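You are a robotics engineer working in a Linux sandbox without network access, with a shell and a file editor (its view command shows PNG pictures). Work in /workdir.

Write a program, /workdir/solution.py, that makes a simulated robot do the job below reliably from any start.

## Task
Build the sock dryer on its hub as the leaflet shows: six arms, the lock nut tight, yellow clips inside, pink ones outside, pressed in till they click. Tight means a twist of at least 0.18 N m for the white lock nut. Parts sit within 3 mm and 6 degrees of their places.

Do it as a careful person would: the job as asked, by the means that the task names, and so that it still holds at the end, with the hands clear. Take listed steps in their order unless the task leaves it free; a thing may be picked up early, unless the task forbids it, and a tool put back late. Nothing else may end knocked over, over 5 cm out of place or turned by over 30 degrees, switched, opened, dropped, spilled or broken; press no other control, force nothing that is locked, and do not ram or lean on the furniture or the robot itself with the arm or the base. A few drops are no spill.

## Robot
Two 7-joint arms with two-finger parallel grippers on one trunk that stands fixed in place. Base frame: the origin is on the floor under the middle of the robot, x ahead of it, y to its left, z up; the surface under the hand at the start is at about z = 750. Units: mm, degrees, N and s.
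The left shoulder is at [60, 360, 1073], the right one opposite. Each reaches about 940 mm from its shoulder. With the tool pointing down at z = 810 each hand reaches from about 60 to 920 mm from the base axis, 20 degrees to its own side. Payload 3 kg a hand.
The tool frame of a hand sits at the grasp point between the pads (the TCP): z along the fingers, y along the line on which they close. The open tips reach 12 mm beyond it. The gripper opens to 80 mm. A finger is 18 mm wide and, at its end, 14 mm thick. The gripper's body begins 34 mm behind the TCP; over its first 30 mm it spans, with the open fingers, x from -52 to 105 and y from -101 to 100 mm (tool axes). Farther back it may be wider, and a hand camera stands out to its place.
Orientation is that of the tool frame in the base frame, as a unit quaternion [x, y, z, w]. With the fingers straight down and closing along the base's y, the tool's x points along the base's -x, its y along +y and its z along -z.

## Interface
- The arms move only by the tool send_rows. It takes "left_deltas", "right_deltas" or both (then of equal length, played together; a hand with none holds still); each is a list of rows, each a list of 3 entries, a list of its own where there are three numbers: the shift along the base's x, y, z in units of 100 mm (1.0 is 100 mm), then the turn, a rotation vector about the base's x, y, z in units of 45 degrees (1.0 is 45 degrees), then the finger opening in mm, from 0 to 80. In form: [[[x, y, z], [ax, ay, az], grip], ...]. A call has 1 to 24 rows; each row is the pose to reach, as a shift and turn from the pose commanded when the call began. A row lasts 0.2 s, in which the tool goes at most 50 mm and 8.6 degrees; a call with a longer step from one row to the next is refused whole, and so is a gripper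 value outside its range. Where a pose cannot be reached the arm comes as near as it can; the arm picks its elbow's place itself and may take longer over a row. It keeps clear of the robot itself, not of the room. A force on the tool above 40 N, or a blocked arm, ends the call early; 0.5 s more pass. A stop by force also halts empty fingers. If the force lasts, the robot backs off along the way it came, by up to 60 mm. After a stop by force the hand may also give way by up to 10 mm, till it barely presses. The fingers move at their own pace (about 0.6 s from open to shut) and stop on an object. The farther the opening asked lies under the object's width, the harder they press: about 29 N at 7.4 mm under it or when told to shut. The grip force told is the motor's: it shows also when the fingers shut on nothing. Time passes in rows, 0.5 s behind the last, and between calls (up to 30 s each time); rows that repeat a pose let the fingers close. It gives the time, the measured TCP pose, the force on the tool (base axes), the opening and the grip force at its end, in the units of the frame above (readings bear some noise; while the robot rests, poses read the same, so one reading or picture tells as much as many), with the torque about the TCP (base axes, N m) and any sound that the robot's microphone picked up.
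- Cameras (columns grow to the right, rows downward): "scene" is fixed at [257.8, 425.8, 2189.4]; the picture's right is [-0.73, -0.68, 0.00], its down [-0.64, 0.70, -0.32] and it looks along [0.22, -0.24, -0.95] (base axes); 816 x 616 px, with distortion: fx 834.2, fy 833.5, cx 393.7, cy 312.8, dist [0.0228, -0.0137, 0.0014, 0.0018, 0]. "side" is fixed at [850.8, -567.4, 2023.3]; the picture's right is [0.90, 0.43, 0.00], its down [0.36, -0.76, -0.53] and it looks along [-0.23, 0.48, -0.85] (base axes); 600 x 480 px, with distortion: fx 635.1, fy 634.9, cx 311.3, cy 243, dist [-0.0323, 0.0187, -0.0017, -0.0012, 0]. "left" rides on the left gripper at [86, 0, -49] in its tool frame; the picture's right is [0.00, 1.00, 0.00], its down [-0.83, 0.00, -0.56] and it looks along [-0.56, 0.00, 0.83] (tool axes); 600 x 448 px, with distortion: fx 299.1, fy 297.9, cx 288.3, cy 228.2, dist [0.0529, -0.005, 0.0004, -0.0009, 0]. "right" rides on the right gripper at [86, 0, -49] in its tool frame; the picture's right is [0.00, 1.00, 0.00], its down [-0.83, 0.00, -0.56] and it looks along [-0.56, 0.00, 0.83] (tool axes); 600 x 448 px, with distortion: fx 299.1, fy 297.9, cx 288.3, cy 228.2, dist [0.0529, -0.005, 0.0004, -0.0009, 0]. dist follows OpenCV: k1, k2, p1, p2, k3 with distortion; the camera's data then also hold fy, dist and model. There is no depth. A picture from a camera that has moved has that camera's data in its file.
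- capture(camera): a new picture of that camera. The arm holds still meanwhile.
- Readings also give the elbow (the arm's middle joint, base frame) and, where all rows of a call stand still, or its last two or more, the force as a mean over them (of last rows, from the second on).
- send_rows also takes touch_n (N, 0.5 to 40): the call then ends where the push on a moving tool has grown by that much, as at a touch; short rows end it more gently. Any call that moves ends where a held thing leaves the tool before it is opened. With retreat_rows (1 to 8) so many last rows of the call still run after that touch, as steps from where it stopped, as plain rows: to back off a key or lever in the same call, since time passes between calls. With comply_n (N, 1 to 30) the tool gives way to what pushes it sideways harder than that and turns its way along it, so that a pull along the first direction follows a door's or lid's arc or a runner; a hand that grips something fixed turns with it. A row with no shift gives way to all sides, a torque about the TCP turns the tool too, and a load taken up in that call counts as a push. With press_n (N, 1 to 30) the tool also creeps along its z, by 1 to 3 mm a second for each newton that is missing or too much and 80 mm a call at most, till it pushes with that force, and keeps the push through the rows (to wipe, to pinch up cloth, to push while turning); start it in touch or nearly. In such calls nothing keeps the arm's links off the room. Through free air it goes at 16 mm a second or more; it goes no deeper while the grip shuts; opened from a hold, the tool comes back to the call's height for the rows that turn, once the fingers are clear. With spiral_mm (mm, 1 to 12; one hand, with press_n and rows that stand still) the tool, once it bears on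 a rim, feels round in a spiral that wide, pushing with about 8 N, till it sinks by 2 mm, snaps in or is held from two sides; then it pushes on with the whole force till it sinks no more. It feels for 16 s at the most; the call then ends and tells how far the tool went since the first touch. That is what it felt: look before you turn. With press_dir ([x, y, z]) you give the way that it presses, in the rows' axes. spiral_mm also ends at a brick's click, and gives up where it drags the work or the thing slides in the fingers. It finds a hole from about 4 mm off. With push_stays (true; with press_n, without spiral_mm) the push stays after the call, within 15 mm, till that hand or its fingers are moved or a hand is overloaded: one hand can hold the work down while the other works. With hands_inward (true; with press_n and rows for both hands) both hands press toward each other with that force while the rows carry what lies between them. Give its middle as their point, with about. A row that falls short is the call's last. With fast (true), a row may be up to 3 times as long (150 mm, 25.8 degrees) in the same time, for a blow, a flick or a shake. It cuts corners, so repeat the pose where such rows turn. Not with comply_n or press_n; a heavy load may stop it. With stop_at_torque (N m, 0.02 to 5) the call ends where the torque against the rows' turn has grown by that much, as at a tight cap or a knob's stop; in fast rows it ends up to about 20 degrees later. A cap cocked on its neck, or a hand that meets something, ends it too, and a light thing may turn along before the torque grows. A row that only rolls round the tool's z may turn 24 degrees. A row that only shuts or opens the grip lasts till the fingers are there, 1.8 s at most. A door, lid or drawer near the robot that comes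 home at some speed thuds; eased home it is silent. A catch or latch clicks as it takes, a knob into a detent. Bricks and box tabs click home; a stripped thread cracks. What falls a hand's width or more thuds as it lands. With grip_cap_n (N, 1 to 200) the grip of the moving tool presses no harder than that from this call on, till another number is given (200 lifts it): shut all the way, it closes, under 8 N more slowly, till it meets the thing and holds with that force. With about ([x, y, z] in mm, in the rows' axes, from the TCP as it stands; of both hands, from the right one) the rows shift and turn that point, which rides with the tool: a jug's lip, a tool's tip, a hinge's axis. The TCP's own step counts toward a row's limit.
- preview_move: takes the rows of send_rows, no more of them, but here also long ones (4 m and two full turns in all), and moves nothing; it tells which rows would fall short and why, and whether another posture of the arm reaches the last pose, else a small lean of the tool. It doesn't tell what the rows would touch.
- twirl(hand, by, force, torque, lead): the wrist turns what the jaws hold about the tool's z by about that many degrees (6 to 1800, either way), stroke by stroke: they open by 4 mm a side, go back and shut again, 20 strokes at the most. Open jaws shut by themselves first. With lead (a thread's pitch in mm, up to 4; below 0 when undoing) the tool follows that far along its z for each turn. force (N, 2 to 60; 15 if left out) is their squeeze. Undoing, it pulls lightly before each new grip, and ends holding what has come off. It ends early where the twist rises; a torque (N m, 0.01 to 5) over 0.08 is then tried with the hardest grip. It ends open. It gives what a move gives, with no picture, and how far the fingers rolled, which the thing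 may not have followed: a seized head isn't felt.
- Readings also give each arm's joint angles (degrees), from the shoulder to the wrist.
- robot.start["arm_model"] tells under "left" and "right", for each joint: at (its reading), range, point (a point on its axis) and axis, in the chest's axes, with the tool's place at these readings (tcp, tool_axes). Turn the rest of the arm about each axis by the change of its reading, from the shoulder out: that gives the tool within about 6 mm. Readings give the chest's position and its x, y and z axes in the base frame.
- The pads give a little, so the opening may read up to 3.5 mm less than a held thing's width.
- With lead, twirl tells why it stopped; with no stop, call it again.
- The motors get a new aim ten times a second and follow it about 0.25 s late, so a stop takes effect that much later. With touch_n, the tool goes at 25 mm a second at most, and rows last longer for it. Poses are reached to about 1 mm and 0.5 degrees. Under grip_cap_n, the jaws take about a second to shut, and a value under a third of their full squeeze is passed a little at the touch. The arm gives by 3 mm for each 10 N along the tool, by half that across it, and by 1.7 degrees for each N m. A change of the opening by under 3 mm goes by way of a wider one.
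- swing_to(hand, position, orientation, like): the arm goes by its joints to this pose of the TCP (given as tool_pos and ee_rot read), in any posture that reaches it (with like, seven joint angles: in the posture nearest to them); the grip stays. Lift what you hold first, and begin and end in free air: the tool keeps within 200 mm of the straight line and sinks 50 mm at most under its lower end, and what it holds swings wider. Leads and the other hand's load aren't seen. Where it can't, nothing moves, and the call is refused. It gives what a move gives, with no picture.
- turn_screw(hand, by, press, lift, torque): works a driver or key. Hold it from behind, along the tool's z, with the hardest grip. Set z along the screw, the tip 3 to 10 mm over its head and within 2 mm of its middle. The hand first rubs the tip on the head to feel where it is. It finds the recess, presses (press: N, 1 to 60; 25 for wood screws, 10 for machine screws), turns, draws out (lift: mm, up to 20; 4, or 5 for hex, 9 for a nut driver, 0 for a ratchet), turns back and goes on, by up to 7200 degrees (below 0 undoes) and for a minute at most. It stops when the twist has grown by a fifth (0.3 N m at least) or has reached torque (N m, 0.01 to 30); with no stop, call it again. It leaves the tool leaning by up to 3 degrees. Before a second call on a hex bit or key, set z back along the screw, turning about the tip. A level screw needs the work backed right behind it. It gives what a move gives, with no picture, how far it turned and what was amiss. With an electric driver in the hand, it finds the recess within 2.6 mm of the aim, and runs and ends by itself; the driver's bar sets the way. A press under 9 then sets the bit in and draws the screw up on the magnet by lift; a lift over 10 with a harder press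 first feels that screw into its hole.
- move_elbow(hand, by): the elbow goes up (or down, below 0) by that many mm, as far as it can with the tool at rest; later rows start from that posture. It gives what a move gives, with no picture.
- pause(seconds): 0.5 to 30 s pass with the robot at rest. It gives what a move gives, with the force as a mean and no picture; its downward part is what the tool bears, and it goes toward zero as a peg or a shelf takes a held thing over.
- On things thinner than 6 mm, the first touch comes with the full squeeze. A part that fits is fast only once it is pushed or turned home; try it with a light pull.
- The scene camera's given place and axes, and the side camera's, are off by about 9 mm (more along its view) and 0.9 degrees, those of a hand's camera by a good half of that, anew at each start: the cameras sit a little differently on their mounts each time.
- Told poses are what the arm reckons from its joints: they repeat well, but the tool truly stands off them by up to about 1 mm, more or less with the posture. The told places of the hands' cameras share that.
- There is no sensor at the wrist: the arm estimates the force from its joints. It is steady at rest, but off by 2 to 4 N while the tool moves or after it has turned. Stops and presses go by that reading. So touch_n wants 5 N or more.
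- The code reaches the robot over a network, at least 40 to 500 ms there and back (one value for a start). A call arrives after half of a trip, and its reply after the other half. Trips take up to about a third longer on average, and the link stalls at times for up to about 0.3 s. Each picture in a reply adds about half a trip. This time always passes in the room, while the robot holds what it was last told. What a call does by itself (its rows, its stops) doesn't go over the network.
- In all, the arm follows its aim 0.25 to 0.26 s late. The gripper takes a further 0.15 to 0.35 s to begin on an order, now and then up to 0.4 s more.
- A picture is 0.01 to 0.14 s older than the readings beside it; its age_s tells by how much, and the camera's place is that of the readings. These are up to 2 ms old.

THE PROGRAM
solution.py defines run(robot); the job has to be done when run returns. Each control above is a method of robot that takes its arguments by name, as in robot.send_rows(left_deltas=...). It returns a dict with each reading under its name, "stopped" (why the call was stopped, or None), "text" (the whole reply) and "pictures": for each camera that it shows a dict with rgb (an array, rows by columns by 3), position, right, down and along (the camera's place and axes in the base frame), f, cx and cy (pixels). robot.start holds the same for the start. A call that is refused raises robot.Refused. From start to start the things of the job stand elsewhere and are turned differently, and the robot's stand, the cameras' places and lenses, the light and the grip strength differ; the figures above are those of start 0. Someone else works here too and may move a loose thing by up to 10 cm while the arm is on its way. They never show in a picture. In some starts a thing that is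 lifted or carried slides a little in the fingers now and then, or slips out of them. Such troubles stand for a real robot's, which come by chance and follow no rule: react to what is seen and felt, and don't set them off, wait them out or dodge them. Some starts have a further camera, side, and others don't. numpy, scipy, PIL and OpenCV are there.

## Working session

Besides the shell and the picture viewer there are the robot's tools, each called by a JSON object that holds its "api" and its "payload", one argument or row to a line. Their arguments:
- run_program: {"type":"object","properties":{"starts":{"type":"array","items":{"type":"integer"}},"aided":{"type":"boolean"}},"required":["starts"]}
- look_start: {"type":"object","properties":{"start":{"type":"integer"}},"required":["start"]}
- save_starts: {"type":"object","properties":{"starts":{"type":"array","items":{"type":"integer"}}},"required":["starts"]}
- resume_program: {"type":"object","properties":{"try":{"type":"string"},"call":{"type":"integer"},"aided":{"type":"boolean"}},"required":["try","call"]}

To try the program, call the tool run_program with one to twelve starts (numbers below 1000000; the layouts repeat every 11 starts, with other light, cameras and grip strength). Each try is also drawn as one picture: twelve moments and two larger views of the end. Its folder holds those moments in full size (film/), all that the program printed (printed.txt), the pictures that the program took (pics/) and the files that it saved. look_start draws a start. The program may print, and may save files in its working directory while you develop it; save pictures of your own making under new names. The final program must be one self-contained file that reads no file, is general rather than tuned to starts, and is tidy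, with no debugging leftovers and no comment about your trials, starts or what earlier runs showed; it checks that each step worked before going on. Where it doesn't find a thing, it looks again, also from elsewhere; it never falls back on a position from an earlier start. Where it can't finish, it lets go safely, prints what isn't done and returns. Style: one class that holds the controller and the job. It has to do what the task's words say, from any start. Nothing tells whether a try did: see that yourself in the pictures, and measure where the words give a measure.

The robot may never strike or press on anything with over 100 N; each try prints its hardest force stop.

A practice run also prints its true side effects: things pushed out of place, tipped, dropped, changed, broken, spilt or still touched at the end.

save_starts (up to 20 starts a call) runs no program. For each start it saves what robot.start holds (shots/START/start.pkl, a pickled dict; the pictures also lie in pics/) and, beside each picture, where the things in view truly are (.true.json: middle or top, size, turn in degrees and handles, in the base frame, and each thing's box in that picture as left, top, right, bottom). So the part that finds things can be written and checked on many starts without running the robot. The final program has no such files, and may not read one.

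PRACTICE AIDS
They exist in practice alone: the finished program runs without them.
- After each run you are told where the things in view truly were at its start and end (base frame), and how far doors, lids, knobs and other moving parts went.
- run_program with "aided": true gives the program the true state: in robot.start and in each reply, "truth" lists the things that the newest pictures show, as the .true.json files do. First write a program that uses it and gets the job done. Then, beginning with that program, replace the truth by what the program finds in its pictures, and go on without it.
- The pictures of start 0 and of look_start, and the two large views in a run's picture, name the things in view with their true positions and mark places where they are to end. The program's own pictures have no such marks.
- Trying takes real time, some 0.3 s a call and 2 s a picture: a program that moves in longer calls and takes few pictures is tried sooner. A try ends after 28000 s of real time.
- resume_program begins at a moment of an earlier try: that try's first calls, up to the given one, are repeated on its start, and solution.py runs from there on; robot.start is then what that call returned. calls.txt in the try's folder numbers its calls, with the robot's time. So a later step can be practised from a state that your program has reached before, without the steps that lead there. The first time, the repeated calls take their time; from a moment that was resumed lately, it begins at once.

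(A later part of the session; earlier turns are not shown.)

```bash
cd /workdir && sed -n 1450,1790p solution.py
```

```text
                return [rise, rise + aside, grasp.way + aside]
        return None

    def picks(self, part, choice, seating=True):
        """The grasps of a part that a hand can make, each with its hand and cost, the cheapest first."""
        options = [grasp for grasp in grasps(part.kind, part.pose, support(part), choice)
                   if grasp.seats or not seating]
        others = self.obstacles(part)
        cloud, picks = np.vstack([others, apply(part.pose, part.kind.shape.cloud)]), []
        for hand in self.hands if options else []:
            poses, ways, openings = zip(*[(each.pose, each.way, each.opening) for each in options])
            for cost, angles, grasp in zip(*self.effort(hand, poses, ways, openings, cloud, choice.spare), options):
                out = self.way_out(part, grasp, others) if np.isfinite(cost) else None
                if out:
                    picks.append(SimpleNamespace(hand=hand, part=part, grasp=grasp, wrist=angles[6], out=out,
                                                 cost=cost + grasp.cost + 8 * hand.parked + 20 * (len(out) - 2)))
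        return sorted(picks, key=lambda pick: pick.cost)

    def carries(self, picks, goals, spare=1.0):
        """Every way to bring a part from one of its picks to one of the goals, the cheapest first."""
        plans, cloud = [], self.obstacles(*(pick.part for pick in picks))
        for hand in self.hands:
            options, index, poses, openings, spots = [], {}, [], [], []
            for pick, goal in product([pick for pick in picks if pick.hand is hand], goals):
                for yaw in goal.kind.alike:
                    pose = goal.pose @ turn("z", yaw) @ inverse(pick.grasp.hold)
                    if pose[2, 2] < -0.6:
                        number = index.setdefault(tuple((pose * [25, 25, 25, 0.5]).round().ravel()), len(poses))
                        options.append((pick, goal, yaw, number))
                        if number == len(poses):
                            poses.append(pose)
                            openings.append(pick.grasp.site.width + 12)
                            spots.append(goal.pose[:3, 3])
            if poses:
                ways = np.tile([0, 0, 30.0], (len(poses), 1))
                costs, joints = self.effort(hand, poses, ways, openings, cloud, spare)
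                eyes = (shift(z=goals[0].kind.hover) @ poses @ hand.camera)[:, :3, 3]
                sight = cKDTree(cloud).query(np.linspace(spots, eyes, 24)[8:], distance_upper_bound=9)[0].min(0)
                costs += 25 * (sight < 5)
                plans += [SimpleNamespace(pick=pick, goal=goal, yaw=yaw, effort=costs[number] + pick.grasp.cost,
                                          cost=pick.cost + costs[number] + goal.cost
                                          + 0.03 * abs(joints[number, 6] - pick.wrist))
                          for pick, goal, yaw, number in options if np.isfinite(costs[number])]
        return sorted(plans, key=lambda plan: plan.cost)

    def rests(self, kind, seats):
        """Free places where a part can be set down, to be gripped anew and mounted from there."""
        if kind.stands:
            poses = self.rack_holes
        else:
            poses = [self.jig @ turn("z", angle) @ shift(120) @ turn("z", yaw)
                     for angle, yaw in product(range(30, 360, 60), kind.yaws)]
        others = np.vstack([apply(part.pose, part.kind.shape.cloud) for part in self.parts])
        for pose in poses:
            if box_distance(apply(inverse(pose), others), kind.shape.boxes) > 6:
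                onward = self.carries(self.picks(SimpleNamespace(kind=kind, pose=pose), PLAIN), seats)
                if onward:
                    yield SimpleNamespace(kind=kind, pose=pose, final=False, cost=onward[0].cost + DETOUR)

    def plan(self, kind, parts, choice=USUAL):
        """Which of these parts to move next: straight to a seat, the hardest seat first, or else to a rest."""
        seats, table = self.open_seats(kind), []
        for part in parts:
            direct = self.carries(self.picks(part, PLAIN), seats)
            if not direct or direct[0].cost > DETOUR / 2:
                direct = self.carries(self.picks(part, choice)[:40], seats, choice.spare) or direct
            table.append([next((plan for plan in direct if plan.goal is seat), None) for seat in seats])
        pairs = zip(*linear_sum_assignment([[plan.cost if plan else 400 for plan in row] for row in table]))
        plans = [table[row][column] for row, column in pairs if table[row][column]]
        easy = [plan for plan in plans if plan.cost < 1.5 * DETOUR]
        if easy:
            return min(easy, key=lambda plan: plan.cost - 2 * plan.effort)
        rests = list(self.rests(kind, seats))
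        for part in parts:
            plans += self.carries(self.picks(part, choice, seating=False)[:30], rests, choice.spare)[:1]
        if plans:
            return min(plans, key=lambda plan: plan.cost)
        return None

    def meetings(self, giver):
        """The picks by which the other hand can take over a load, each with the part's pose at the meeting."""
        part, taker, cloud = giver.load, self.hands[giver is self.hands[0]], self.obstacles()
        leans = np.array([MEETING @ turn("z", yaw) @ turn("x", roll) @ turn("y", pitch)
                          for yaw, roll, pitch in product((-25, 0, 25), (-20, 0, 20), range(0, 360, 20))])
        options = takeovers(part.kind, part.hold, part.grasp.site.width)
        for grasp in sorted(options, key=lambda grasp: grasp.cost)[:10]:
            tools = inverse(part.hold), grasp.pose
            facing, across = np.eye(4), HANDS[giver.name] * unit((tools[1] - tools[0])[:3, 2])
            facing[:3, :3] = np.linalg.svd([across])[2][[1, 1, 2]]
            facing[:2, :3] = np.cross(across, facing[2, :3]), across
            poses, costs = leans @ facing @ shift(*-grasp.pose[:3, 3]), grasp.cost + 2 * DETOUR
            for hand, tool in zip((giver, taker), poses @ np.array(tools)[:, None]):
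                effort, joints = self.effort(hand, tool, np.zeros((len(tool), 3)), [50] * len(tool), cloud)
                costs = costs + effort + 40 * (1 + tool[:, 2, 2]) ** 2
            best = np.argmin(costs)
            if np.isfinite(costs[best]):
                yield SimpleNamespace(hand=taker, part=part, grasp=grasp, wrist=joints[best, 6], cost=costs[best],
                                      meeting=poses[best])

    def shoves(self, part, blind):
        """Pushes that bring a part to where it can be gripped or, if blind, just a little toward the open.

        Each is a cost, a hand, the first and the last tool pose, and the outcome."""
        kind, before = part.kind, part.pose
        others, cloud = self.obstacles(part), self.obstacles()

        def drawback(after):
            if blind:
                spot = apply(after, kind.middle)
                offsets = np.vstack([self.jig[:3, 3], others[others[:, 2] > support(part) + 2]]) - spot
                distances = np.linalg.norm(offsets[:, :2], axis=1)
                return 100 * (self.floor(spot) < support(part) - 40) - distances[0] - distances.min()
            if box_distance(apply(inverse(after), others), kind.shape.boxes) < 5:
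                return np.inf
            part.pose = after
            onward = self.picks(part, USUAL, seating=False)
            part.pose = before
            return onward[0].cost if onward else np.inf

        for touch, direction in (pokes if blind else pushes)(kind, before, support(part)):
            tools = pushing(touch, direction)
            starts, ways, shut = shift(*-6 * direction) @ tools, -40 * tools[:, :3, 2], np.zeros(len(tools))
            firsts = [self.effort(hand, starts, ways, shut, cloud, TIGHT.spare)[0] for hand in self.hands]
            for length in ((36,) if blind else (30, 60, 100)) if np.isfinite(firsts).any() else ():
                after, ends = pushed(kind, before, touch, length * direction), shift(*length * direction) @ tools
                cost = drawback(after) + length / 3
                for hand, first in zip(self.hands, firsts):
                    for k in np.argsort(first)[:min(np.isfinite(first + cost).sum(), 25)]:
                        paths = [ways[k], -length * direction]
                        last = self.effort(hand, [ends[k]] * 2, paths, shut, others, TIGHT.spare)[0].max()
                        yield first[k] + last + cost, hand, starts[k], ends[k], after

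    def seat_pose(self, seat):
        pose = (seat.base.part.pose if seat.base else self.hub) @ seat.local
        return swung(pose, -NUT_DRAG) if seat.kind is KINDS["arm"] else pose

    def open_seats(self, kind):
        seats = [seat for seat in self.seats if seat.kind is kind and not seat.part]
        for seat in seats:
            seat.pose = self.seat_pose(seat)
        return seats

    # ------------------------------------------------------------ watching the work

    def see_hub(self, shot):
        """Follows the hub, which has some play in its stand."""
        self.cover(shot, HUB, self.hub)
        in_view = coverage(shot, HUB, self.hub, "white")[0]
        pose, agreement = max((fit([shot], HUB, self.hub @ turn("z", yaw), self.hub, SNUG, coarse=coarse)
                               for yaw in (-1, 0, 1) for coarse in ((), (8, 5))), key=lambda found: found[1])
        if in_view > 0.2 and agreement > 0.55 and max(gap(pose, self.jig)) < 3.5:
            self.hub = pose

    def see_mounted(self, shot, seat):
        """Follows a mounted arm with its clips, or a mounted clip; notices if it is gone."""
        part, kind = seat.part, seat.kind
        self.cover(shot, kind.shape, part.pose, part)
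        if seat.base:
            pose, score = refit([shot], kind, [part.pose], SNUG, coarse=(5,))
        else:
            guesses = [swung(self.hub @ seat.local, angle) for angle in (0, -2, 2)] + [part.pose]
            pose, score = refit([shot], kind, guesses, SNUG, guesses[0] @ shift(PIN_RADIUS - ARM_RADIUS), coarse=())
        in_view, coloured, _ = coverage(shot, kind.shape, pose, kind.colour)
        gone = coloured < 0.15 if seat.base else coloured < 0.8 and score < 0.4 and not self.tight
        if in_view > 0.6 and (gone or not self.tight and perched(shot, pose)):
            self.forget(part)
            raise RuntimeError(f"the {kind.name} does not sit in its place")
        if in_view > 0.15 and score > 0.5:
            for other in self.seats:
                if other.base is seat and other.part:
                    other.part.pose = pose @ inverse(part.pose) @ other.part.pose
            part.pose = pose

    def see_nut(self, shot, nut):
        """Finds how high the nut is on the stud. Tells whether it is seen there."""
        self.cover(shot, NUT, nut.pose, nut)
        pose = self.hub
        for changes in ([shift(z=z) for z in np.arange(ARM_TOP, STUD_TOP + 1, 1.5)],
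                        [shift(x, y) for x, y in ((0, 0), (1, 0), (-1, 0), (0, 1), (0, -1))]):
            pose, agreement = max((fit([shot], NUT, guess, guess, (0.5, 0.5, 3, 1, 1, 0.01))
                                   for guess in pose @ changes), key=lambda found: found[1])
        if agreement > 0.5:
            nut.pose = pose
        return agreement > 0.5

    def see_loose(self, hand, part, planned):
        """Checks a loose part from close by; returns a tool pose planned for it, moved along with it."""
        kind, before = part.kind, part.pose
        self.notice(self.snap(hand), part)
        part.pose = min((part.pose @ turn("z", yaw) for yaw in kind.alike), key=lambda pose: gap(pose, before)[1])
        if kind is KINDS["nut"]:
            part.pose[:3, :3] = before[:3, :3]
        pose = part.pose @ inverse(before) @ planned
        if not any(other is part for other in self.parts) or np.any(np.array(gap(pose, planned)) > (6, 10)):
            raise RuntimeError(f"the {kind.name} is not where it was seen")
        return pose

    def see_load(self, hand, shot):
        """Finds how the part truly sits between the fingers: as gripped, slid a little, or swung round."""
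        part, frame = hand.load, shot.tool @ PAD
        kind, held = part.kind, inverse(PAD) @ part.hold
        self.cover(shot, kind.shape, frame @ held, part)
        spread = (2, 0.3, 2, 0.3, 4, 8 if part.grasp.site.play else 0.3)
        slides = [shift(z=-6), shift(z=6), shift(-6), shift(6), turn("y", -10), turn("y", 10)]
        slides += [shift(*-drop * frame[2, :3] * [1, 0, 1]) for drop in (0.6 * SLIDE, SLIDE)]
        slides += [turn("z", angle) for angle in (-12, 12) if part.grasp.site.play]
        outward = unit(apply(held, kind.middle) * [1, 0, 1])
        swings = [turn("y", angle) @ shift(*out * outward) for angle, out in product(range(0, 360, 15), (0, SLIDE / 2))]
        vivid = kind.colour != "white"  # white round the nut may be the hub or the leaflet

        def best(guesses, coarse=()):
            fits = [refit([shot], kind, [guess], spread, frame, coarse) for guess in guesses]
            merits = [score - vivid * coverage(shot, kind.shape, pose, kind.colour)[2] for pose, score in fits]
            return max(merits), *fits[np.argmax(merits)]

        merit, pose, score = best([frame @ held])
        for changes, enough, margin in ((slides, 0.8, 0.04 if vivid else 0.1), (swings, 0.45, 0.5)):
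            if score < enough:
                rough = best([frame @ change @ held for change in changes], (16, 8, 4))[1]
                foot = shift(*(rough - frame)[:3, 3]) @ frame
                found = best([foot @ turn("y", angle) @ inverse(foot) @ rough for angle in (-4, 0, 4)])
                if found[0] > merit + margin:
                    merit, pose, score = found
        if score > 0.45:
            part.hold = inverse(shot.tool) @ pose
        part.pose = shot.tool @ part.hold

    def see_goal(self, shot, goal):
        """Where the picture shows a goal: a seat moves with the hub or the arm that it is on."""
        if not goal.final:
            return goal.pose
        if goal.base:
            self.see_mounted(shot, goal.base)
        else:
            self.see_hub(shot)
        return self.seat_pose(goal)

    def inspect(self):
        """Looks the work over from above, and notices any part that has left its seat."""
        views = [(cost, hand, pose) for hand in self.hands
                 for cost, _, pose in self.views(hand, apply(self.jig, (0, 0, ARM_TOP)), 290, (20, 30))]
        if not views:
            raise RuntimeError("the work cannot be seen from above")
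        _, hand, pose = min(views, key=lambda view: view[0])
        self.travel(hand, pose, 80)
        shot = self.snap(hand)
        self.see_hub(shot)
        self.hub = self.hub @ turn("z", slot_yaw(shot, self.hub @ shift(z=ARM_TOP), (34, 36, 38, 40)))
        for seat in self.seats:
            if seat.part and seat.kind is not KINDS["nut"]:
                self.see_mounted(shot, seat)
                if not self.tight and abs((inverse(self.hub @ seat.local) @ seat.part.pose)[0, 3]) > 1.8:
                    self.forget(seat.part)
                    raise RuntimeError("an arm is off its pin")

    def strays(self, hub):
        """The arms' seats, and how far the outer hole of each arm stands aside of its place on a hub at this pose."""
        seats = [seat for seat in self.seats if seat.kind is KINDS["arm"]]
        return seats, np.array([apply(inverse(hub @ seat.local) @ seat.part.pose, (HOLE_AT["pink"], 0, 0))[1]
                                for seat in seats])

    def crooked(self, limit):
        """The seats whose arms have swung aside on their pins, the worst first."""
        seats, strays = self.strays(self.hub)
        return [seats[k] for k in np.argsort(-np.abs(strays)) if abs(strays[k]) > limit]

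    # ------------------------------------------------------------ handling the parts

    def grip(self, hand, grasp, pose, touch=9):
        """Comes in by touch to the pose of a grasp and shuts the fingers."""
        if not self.move(hand, pose @ shift(z=-24), pose, pose, 0, pace=10, touch_n=touch + grasp.twist / 5):
            self.withdraw(hand, grasp, pose, "the fingers met something on their way in")
        self.set_fingers(hand, 0)

    def check_grip(self, hand, grasp, pose):
        """Gives up a grasp unless the fingers have stopped at the part's width."""
        if not -4.5 < self.opening(hand) - grasp.site.width < 3:
            self.withdraw(hand, grasp, pose, "a part was not gripped as planned")

    def withdraw(self, hand, grasp, pose, reason=None):
        """Opens and leaves a grasp by the way it came; with a reason, because the grasp failed."""
        self.set_fingers(hand, grasp.opening)
        self.move(hand, pose @ APPROACH, pace=18)
        if reason:
            self.mishaps.append((hand.name, pose))
            raise RuntimeError(reason)

    def pick_up(self, pick):
        """Checks the part from close by, grips and lifts it."""
        hand, part, grasp = pick.hand, pick.part, pick.grasp
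        self.travel(hand, grasp.pose @ APPROACH, grasp.opening)
        pose = self.see_loose(hand, part, grasp.pose)
        self.grip(hand, grasp, pose)
        out = [shift(*offset) @ pose for offset in pick.out]
        if grasp.twist and len(out) > 2:
            self.mishaps.append((hand.name, pose))
            self.move(hand, *out[:-1], pace=10)
            pose, out = out[-2], out[-1:]
        self.check_grip(hand, grasp, pose)
        if racked(part):
            self.rack_holes.append(part.pose)
        elif support(part) < TABLE_Z + 3 and not part.astray:
            self.bare_spots.append(apply(part.pose, part.kind.middle))
        hand.load, part.hold, part.grasp = part, grasp.hold, grasp
        self.move(hand, *out, pace=15)
        self.check_load(hand)

    def hand_over(self, giver, pick):
        """Passes the load to the other hand, which grips it from another side."""
        taker, part, grasp = pick.hand, pick.part, pick.grasp
        self.park(taker)
        self.travel(giver, pick.meeting @ inverse(part.hold))
        self.see_load(giver, self.snap(giver))
        pose = part.pose @ grasp.pose
        if np.any(np.array(gap(pose, pick.meeting @ grasp.pose)) > (7, 8)):
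            raise RuntimeError(f"the {part.kind.name} sits in the fingers otherwise than planned")
        self.travel(taker, pose @ shift(z=-110), grasp.opening)
        self.move(taker, pose @ APPROACH, pace=25)
        self.grip(taker, grasp, pose, touch=14)
        self.check_grip(taker, grasp, pose)
        self.set_fingers(giver, part.grasp.site.width + 14)
        giver.load, taker.load, part.hold, part.grasp = None, part, grasp.hold, grasp
        self.move(giver, giver.aim @ shift(z=-90), pace=20)
        self.check_load(taker)

    @staticmethod
    def mountable(part):
        """Whether a part can be mounted as it is held; the nut has to lie on the axis that the wrist turns about."""
        centred = part.hold[2, 2] < -0.9985 and abs(apply(part.hold, (0, 0, 15))[0]) < 2
        return part.grasp.seats and (centred or part.kind is not KINDS["nut"])

    def put_down(self, hand, goal, yaw):
        """Carries the load over its goal, lines the two up by eye and lowers it till it sits."""
        part, tries, self.heard = hand.load, 0, ""
        above, place = shift(z=part.kind.hover), goal.pose @ turn("z", yaw)
        planned = target = place @ inverse(part.hold)
        for higher in [max(SLIDE, self.carrying_height(part) - (above @ target)[2, 3])] + [0] * 6:
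            self.travel(hand, shift(z=higher) @ above @ target)
            shot, hand.idle = self.snap(hand), self.force(hand)
            self.see_load(hand, shot)
            place = self.see_goal(shot, goal) @ turn("z", yaw)
```

```bash
cd /workdir && sed -n 1790,2100p solution.py
```

```text
            place = self.see_goal(shot, goal) @ turn("z", yaw)
            target = place @ inverse(part.hold)
            askew = goal.final and not self.mountable(part)
            if askew or np.any(np.array(gap(target, planned)) > (8, 6)):
                self.mishaps += [(hand.name, planned)] * askew
                raise RuntimeError(f"the {part.kind.name} sits in the fingers otherwise than planned")
            if np.any(np.array(gap(above @ target, hand.aim)) > (4, 3)):
                continue
            if self.insert(hand, above @ target, target, goal):
                part.pose = place
                return
            self.move(hand, shift(z=5) @ hand.aim, above @ target, pace=8)
            self.check_load(hand)
            tries += 1
            if tries == 3:
                break
        self.mishaps.append((hand.name, target))
        raise RuntimeError(f"the {part.kind.name} did not go into its place")

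    def insert(self, hand, start, target, goal):
        """Lowers the load by touch, feeling for the hole if it lands on the rim. True if it went home."""
        def height():
            self.check_load(hand)
            return self.tool(hand)[2, 3] - target[2, 3]

        def press(**options):
            self.move(hand, hand.aim, hand.aim, hand.aim, press_dir=[0, 0, -1], **options)
            self.take_stock(hand)
            return height()

        if goal.final and goal.kind is KINDS["nut"]:
            self.move(hand, start, shift(z=-10) @ target, pace=2, touch_n=6)
            return -5 < height() < 2
        self.move(hand, start, shift(z=-3 if goal.final else -0.5) @ target, pace=2.5, touch_n=11)
        leeway = 2.2 if goal.kind.stands else 1.4
        high = height() > leeway
        if high and (goal.final or goal.kind.stands) and "snap" not in self.heard:
            high = press(press_n=12, spiral_mm=4) > leeway
        if not (goal.final and goal.kind.stands):
            return not (high and goal.final)
        if not high and "snap" not in self.heard:
            press(press_n=20)
        return "snap" in self.heard

    def let_go(self, hand):
        """Takes the push off the part, opens and draws the fingers up."""
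        part, hand.load = hand.load, None
        part.hold, opening = None, part.grasp.site.width + 12
        sunk = max(0.3 * (self.force(hand) - hand.idle)[2], (self.tool(hand) - hand.aim)[2, 3], 0)
        self.move(hand, shift(z=sunk) @ hand.aim, opening)
        self.set_fingers(hand, opening)
        self.move(hand, shift(z=36) @ hand.aim, pace=18)

    def deliver(self, plan):
        """Brings what a hand holds to its seat or its rest."""
        hand, part, goal = plan.pick.hand, plan.pick.part, plan.goal
        self.put_down(hand, goal, plan.yaw)
        if not goal.final:
            self.let_go(hand)
            part.astray = True
            return
        part.seat, goal.part = goal, part
        if part.kind is KINDS["nut"]:
            hand.load = part.hold = None
            self.tighten(hand, goal)
        else:
            self.let_go(hand)
            self.see_mounted(self.snap(hand), goal)

    def tighten(self, hand, seat):
        """Screws the nut, which lies between the fingers, down onto the arms till it is tight."""
        nut = seat.part
        for _ in range(8):
            self.call("twirl", hand=hand.name, by=720, lead=THREAD_LEAD, torque=NUT_TORQUE)
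            self.take_stock(hand)
            stiff = "torque asked for" in (self.reading["stopped"] or "")
            seen = self.see_nut(self.snap(hand), nut)
            height = (nut.pose - self.hub)[2, 3] - ARM_TOP
            if stiff and height < 1.5:
                self.tight = True
                break
            if not seen:
                break
            upright = turn("z", heading(hand.aim)) @ DOWN
            self.move(hand, shift(*self.hub[:2, 3], nut.pose[2, 3] + 17) @ upright, pace=3, touch_n=9)
            if stiff:
                self.call("twirl", hand=hand.name, by=-360, lead=-THREAD_LEAD)
                self.take_stock(hand)
        self.set_fingers(hand, 55)
        self.move(hand, shift(z=36) @ hand.aim, pace=18)
        if not self.tight:
            raise RuntimeError("the lock nut is not yet tight")

    def return_to_nut(self):
        """Takes up the tightening again; a nut that is not seen on the stud counts as lost."""
        seat = next(seat for seat in self.seats if seat.kind is KINDS["nut"])
        picks = self.picks(seat.part, PLAIN)
        if picks:
            hand, grasp = picks[0].hand, picks[0].grasp
            self.travel(hand, grasp.pose @ APPROACH, grasp.opening)
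            if self.see_nut(self.snap(hand), seat.part):
                self.grip(hand, grasp, shift(*(seat.part.pose - grasp.pose @ grasp.hold)[:3, 3]) @ grasp.pose)
                self.tighten(hand, seat)
                return
        self.forget(seat.part)
        raise RuntimeError("the lock nut is not on the stud")

    def swing_arm(self, seat, where):
        """Swings an arm to a pose by gripping it, or its outer clip, where that is to be. False if it cannot."""
        outer = [other.part for other in self.seats if other.base is seat][-1]
        part, place = (outer, CLIP_SITES[0]) if outer else (seat.part, ARM_SITES[1])
        for pick in self.picks(part, USUAL):
            if pick.grasp.site is place and not pick.grasp.twist:
                self.corrections, seat.swings = self.corrections + 1, seat.swings + 1
                pose = where @ inverse(seat.part.pose) @ pick.grasp.pose
                self.travel(pick.hand, pose @ APPROACH, pick.grasp.opening + 2 * gap(pose, pick.grasp.pose)[0])
                self.grip(pick.hand, pick.grasp, pose)
                self.withdraw(pick.hand, pick.grasp, pose)
                return True
        return False

    def straighten(self, finished):
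        """Swings back a crooked arm, or else the finished wheel if it has turned in its stand. True if it did.

        An arm that has sprung back is swung a little past its place."""
        for seat in self.crooked(STRAY):
            if self.swing_arm(seat, between(seat.part.pose, self.hub @ seat.local, 1 + 0.25 * min(seat.swings, 4))):
                return True
        seats, strays = self.strays(self.jig)
        common = (strays.max() + strays.min()) / 2
        back = self.hub @ turn("z", -np.degrees(common / (ARM_RADIUS + HOLE_AT["pink"]))) @ inverse(self.hub)
        turned = finished and np.abs(strays).max() > STRAY and abs(common) > 1
        return turned and any(self.swing_arm(seats[k], back @ seats[k].part.pose) for k in np.argsort(-np.abs(strays)))

    def press_home(self, clip, seat):
        """Lines up and presses in a clip that stands in its seat: lifted, a clicked one would take the wheel along."""
        plans = self.carries(self.picks(clip, USUAL), [seat], TIGHT.spare)
        if not plans:
            raise RuntimeError(f"the {clip.kind.name} cannot be reached to press it in")
        pick, hand = plans[0].pick, plans[0].pick.hand
        pick.out, self.heard = [], ""
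        self.pick_up(pick)
        hand.idle, off = self.force(hand), (clip.pose - seat.pose)[:3, 3]
        target = shift(*off) @ seat.pose @ turn("z", plans[0].yaw) @ inverse(clip.hold)
        if self.insert(hand, target, target, seat) or off[2] < 1:
            clip.seat, seat.part, clip.pose = seat, clip, seat.pose
            self.let_go(hand)

    def bring(self, kind, parts):
        """Takes one of these parts to a seat or a rest, or else just picks it up. False if none can be gripped."""
        for choice in (USUAL, TIGHT):
            if plan := self.plan(kind, parts, choice):
                self.pick_up(plan.pick)
                self.deliver(plan)
                return True
            picks = sorted((pick for part in parts for pick in self.picks(part, choice, seating=False)),
                           key=lambda pick: pick.cost)
            if picks:
                passable = (pick for pick in picks[:80] if any(takeovers(kind, pick.grasp.hold, pick.grasp.site.width)))
                self.pick_up(next(passable, picks[0]))
                return True
        return False

    def shove(self, parts, blind=False):
        """Pushes one of these parts, which cannot be gripped where they lie. False if there is no way to."""
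        options = [(*option, part) for part in parts if not racked(part)
                   for option in self.shoves(part, blind) if np.isfinite(option[0])]
        if not options:
            return False
        _, hand, start, end, after, part = min(options, key=lambda option: option[0])
        self.travel(hand, start @ APPROACH, 0)
        self.set_fingers(hand, 0)
        moved = self.see_loose(hand, part, start) @ inverse(start)
        if self.move(hand, moved @ start, moved @ end, pace=5, touch_n=10):
            part.pose = after
        self.mishaps.append((hand.name, start))
        back = shift(*4 * unit((start - end)[:3, 3])) @ hand.aim
        self.move(hand, back, back @ APPROACH, pace=15)
        self.forget(part)
        return True

    def lay_down(self, hand):
        """Sets the load down on an open spot of the bench where a part lay before, to be found anew there."""
        part, cloud, poses = hand.load, self.obstacles(), []
        for spot, yaw in product(self.bare_spots or self.around(320, (90, -90)), range(0, 360, 30)):
            pose = turn("z", yaw) @ part.grasp.pose
            lowest = min(apply(pose @ part.hold, part.kind.shape.cloud)[:, 2].min(),
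                         apply(pose, box_points(hand_boxes(50)))[..., 2].min())
            poses.append(shift(*(spot - apply(pose @ part.hold, part.kind.middle))[:2], TABLE_Z + 30 - lowest) @ pose)
        costs = self.effort(hand, poses, np.tile([0, 0, -24.0], (len(poses), 1)), [70] * len(poses), cloud, 0.3)[0]
        costs -= np.minimum(cKDTree(cloud[:, :2]).query(np.array(poses)[:, :2, 3])[0], 140)
        costs -= [3 * self.room(pose, 80, cloud + [0, 0, 30], part) for pose in poses]
        pose = poses[np.argmin(costs)]
        self.travel(hand, pose)
        hand.idle = self.force(hand)
        self.move(hand, shift(z=-29) @ pose, pace=4, touch_n=8)
        part.pose = hand.aim @ part.hold
        self.let_go(hand)
        self.forget(part)

    def carry_on(self, hand):
        """Plans for a part that a hand holds: to a seat or a rest, by way of the other hand if need be."""
        part = hand.load
        grasp = SimpleNamespace(hold=part.hold, site=part.grasp.site, cost=0.0)
        picks = [SimpleNamespace(hand=hand, part=part, grasp=grasp, wrist=self.joints(hand)[6], cost=0.0)]
        seats = self.open_seats(part.kind)
        plans = self.carries(picks, seats, TIGHT.spare) if self.mountable(part) else []
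        if not plans or plans[0].cost > DETOUR:
            rests = list(self.rests(part.kind, seats))
            plans += self.carries(picks, rests, TIGHT.spare) + self.carries(list(self.meetings(hand)), seats + rests)
        if not plans:
            self.lay_down(hand)
            return
        plan = min(plans, key=lambda plan: plan.cost)
        if plan.pick.hand is not hand:
            self.hand_over(hand, plan.pick)
        self.deliver(plan)

    # ------------------------------------------------------------ the job

    def prepare(self):
        """Finds the hub, calibrates both cameras on it and surveys the bench."""
        for hand in self.hands:
            hand.offset, hand.bias, hand.calibrated = np.zeros(3), np.zeros(3), False
        first, shots = self.find_jig(), []
        for hand in sorted(self.hands, key=lambda hand: hand is not first):
            shots += self.calibrate(hand)
            for place in self.around(290, HANDS[hand.name] * np.array([110, 55])):
                if shot := self.look(place):
                    self.notice(shot)
                    shots.append(shot)
        self.jig = self.hub = find_legs(shots, self.jig)
        self.leaflet = find_leaflet(shots, self.jig)
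        self.search()
        self.surveyed = True
        self.search()

    def mount(self, kind):
        """Moves one part of a kind, first any that has gone astray."""
        if self.leads or not self.loose(kind):
            self.search()
        loose = self.loose(kind)
        for part in loose:
            if part.doubted and (pose := self.examine(kind, apply(part.pose, kind.middle), part)) is not None:
                part.pose, part.seen_from, part.astray = pose, 0, True
            part.doubted = False
        astray = [part for part in loose if part.astray]
        on_stand = [part for part in astray if self.floor(part.pose[:3, 3]) > TABLE_Z]
        for part, seat in product(on_stand, self.open_seats(kind)):
            if kind.stands and gap(part.pose, seat.pose)[0] < 6:
                self.press_home(part, seat)
                return
        for parts in [astray] * (0 < len(astray) < len(loose)) + [loose] * bool(loose):
            if self.bring(kind, parts) or self.shove(parts) or self.shove(on_stand, blind=True):
                return
        if not self.shove(loose, blind=True):
            self.mishaps.clear()
            raise RuntimeError(f"no further {kind.name} " + ("can be reached" if loose else "was found"))

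    def step(self):
        """Does the next thing in the leaflet's order. True once nothing is left to do."""
        due = next((seat.kind for seat in self.seats if not seat.part), None)
        laden = next((hand for hand in self.hands if hand.load), None)
        if not self.surveyed:
            self.prepare()
        elif laden and laden.load.kind is due:
            self.carry_on(laden)
        elif laden:
            self.lay_down(laden)
        elif not self.tight and not self.open_seats(KINDS["nut"]):
            self.return_to_nut()
        elif due is not self.stage:
            self.inspect()
            if not (self.tight and self.corrections < MOST_CORRECTIONS and self.straighten(due is None)):
                self.stage = due
        elif due:
            self.mount(due)
        return self.stage is None

    def build(self):
        """Steps on till the job is done or nothing has got on for a while; then frees and clears the hands."""
        best = idle = 0
        while idle < PATIENCE:
            try:
                if self.step():
                    break
            except SETBACKS as trouble:
                print(f"Planning anew: {trouble}.")
            done = sum(seat.part is not None for seat in self.seats) + self.corrections
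            best, idle = max(best, done), 0 if done > best else idle + 1
        for hand, _ in product(self.hands, range(2)):
            try:
                if hand.load:
                    self.lay_down(hand)
                self.park(hand)
            except SETBACKS as trouble:
                print(f"While clearing the hands: {trouble}.")
        self.report()

    def report(self):
        undone = [f"{count} x {kind.name} not mounted" for kind in KINDS.values()
                  if (count := sum(seat.kind is kind and not seat.part for seat in self.seats))]
        undone += ["the lock nut is not tight"] * (not self.tight)
        undone = undone or ["an arm stands a little crooked"] * bool(self.crooked(TOLERANCE))
        print("Not done: " + "; ".join(undone) + "." if undone else "The sock dryer is built.")


def run(robot):
    SockDryerJob(robot).build()
```

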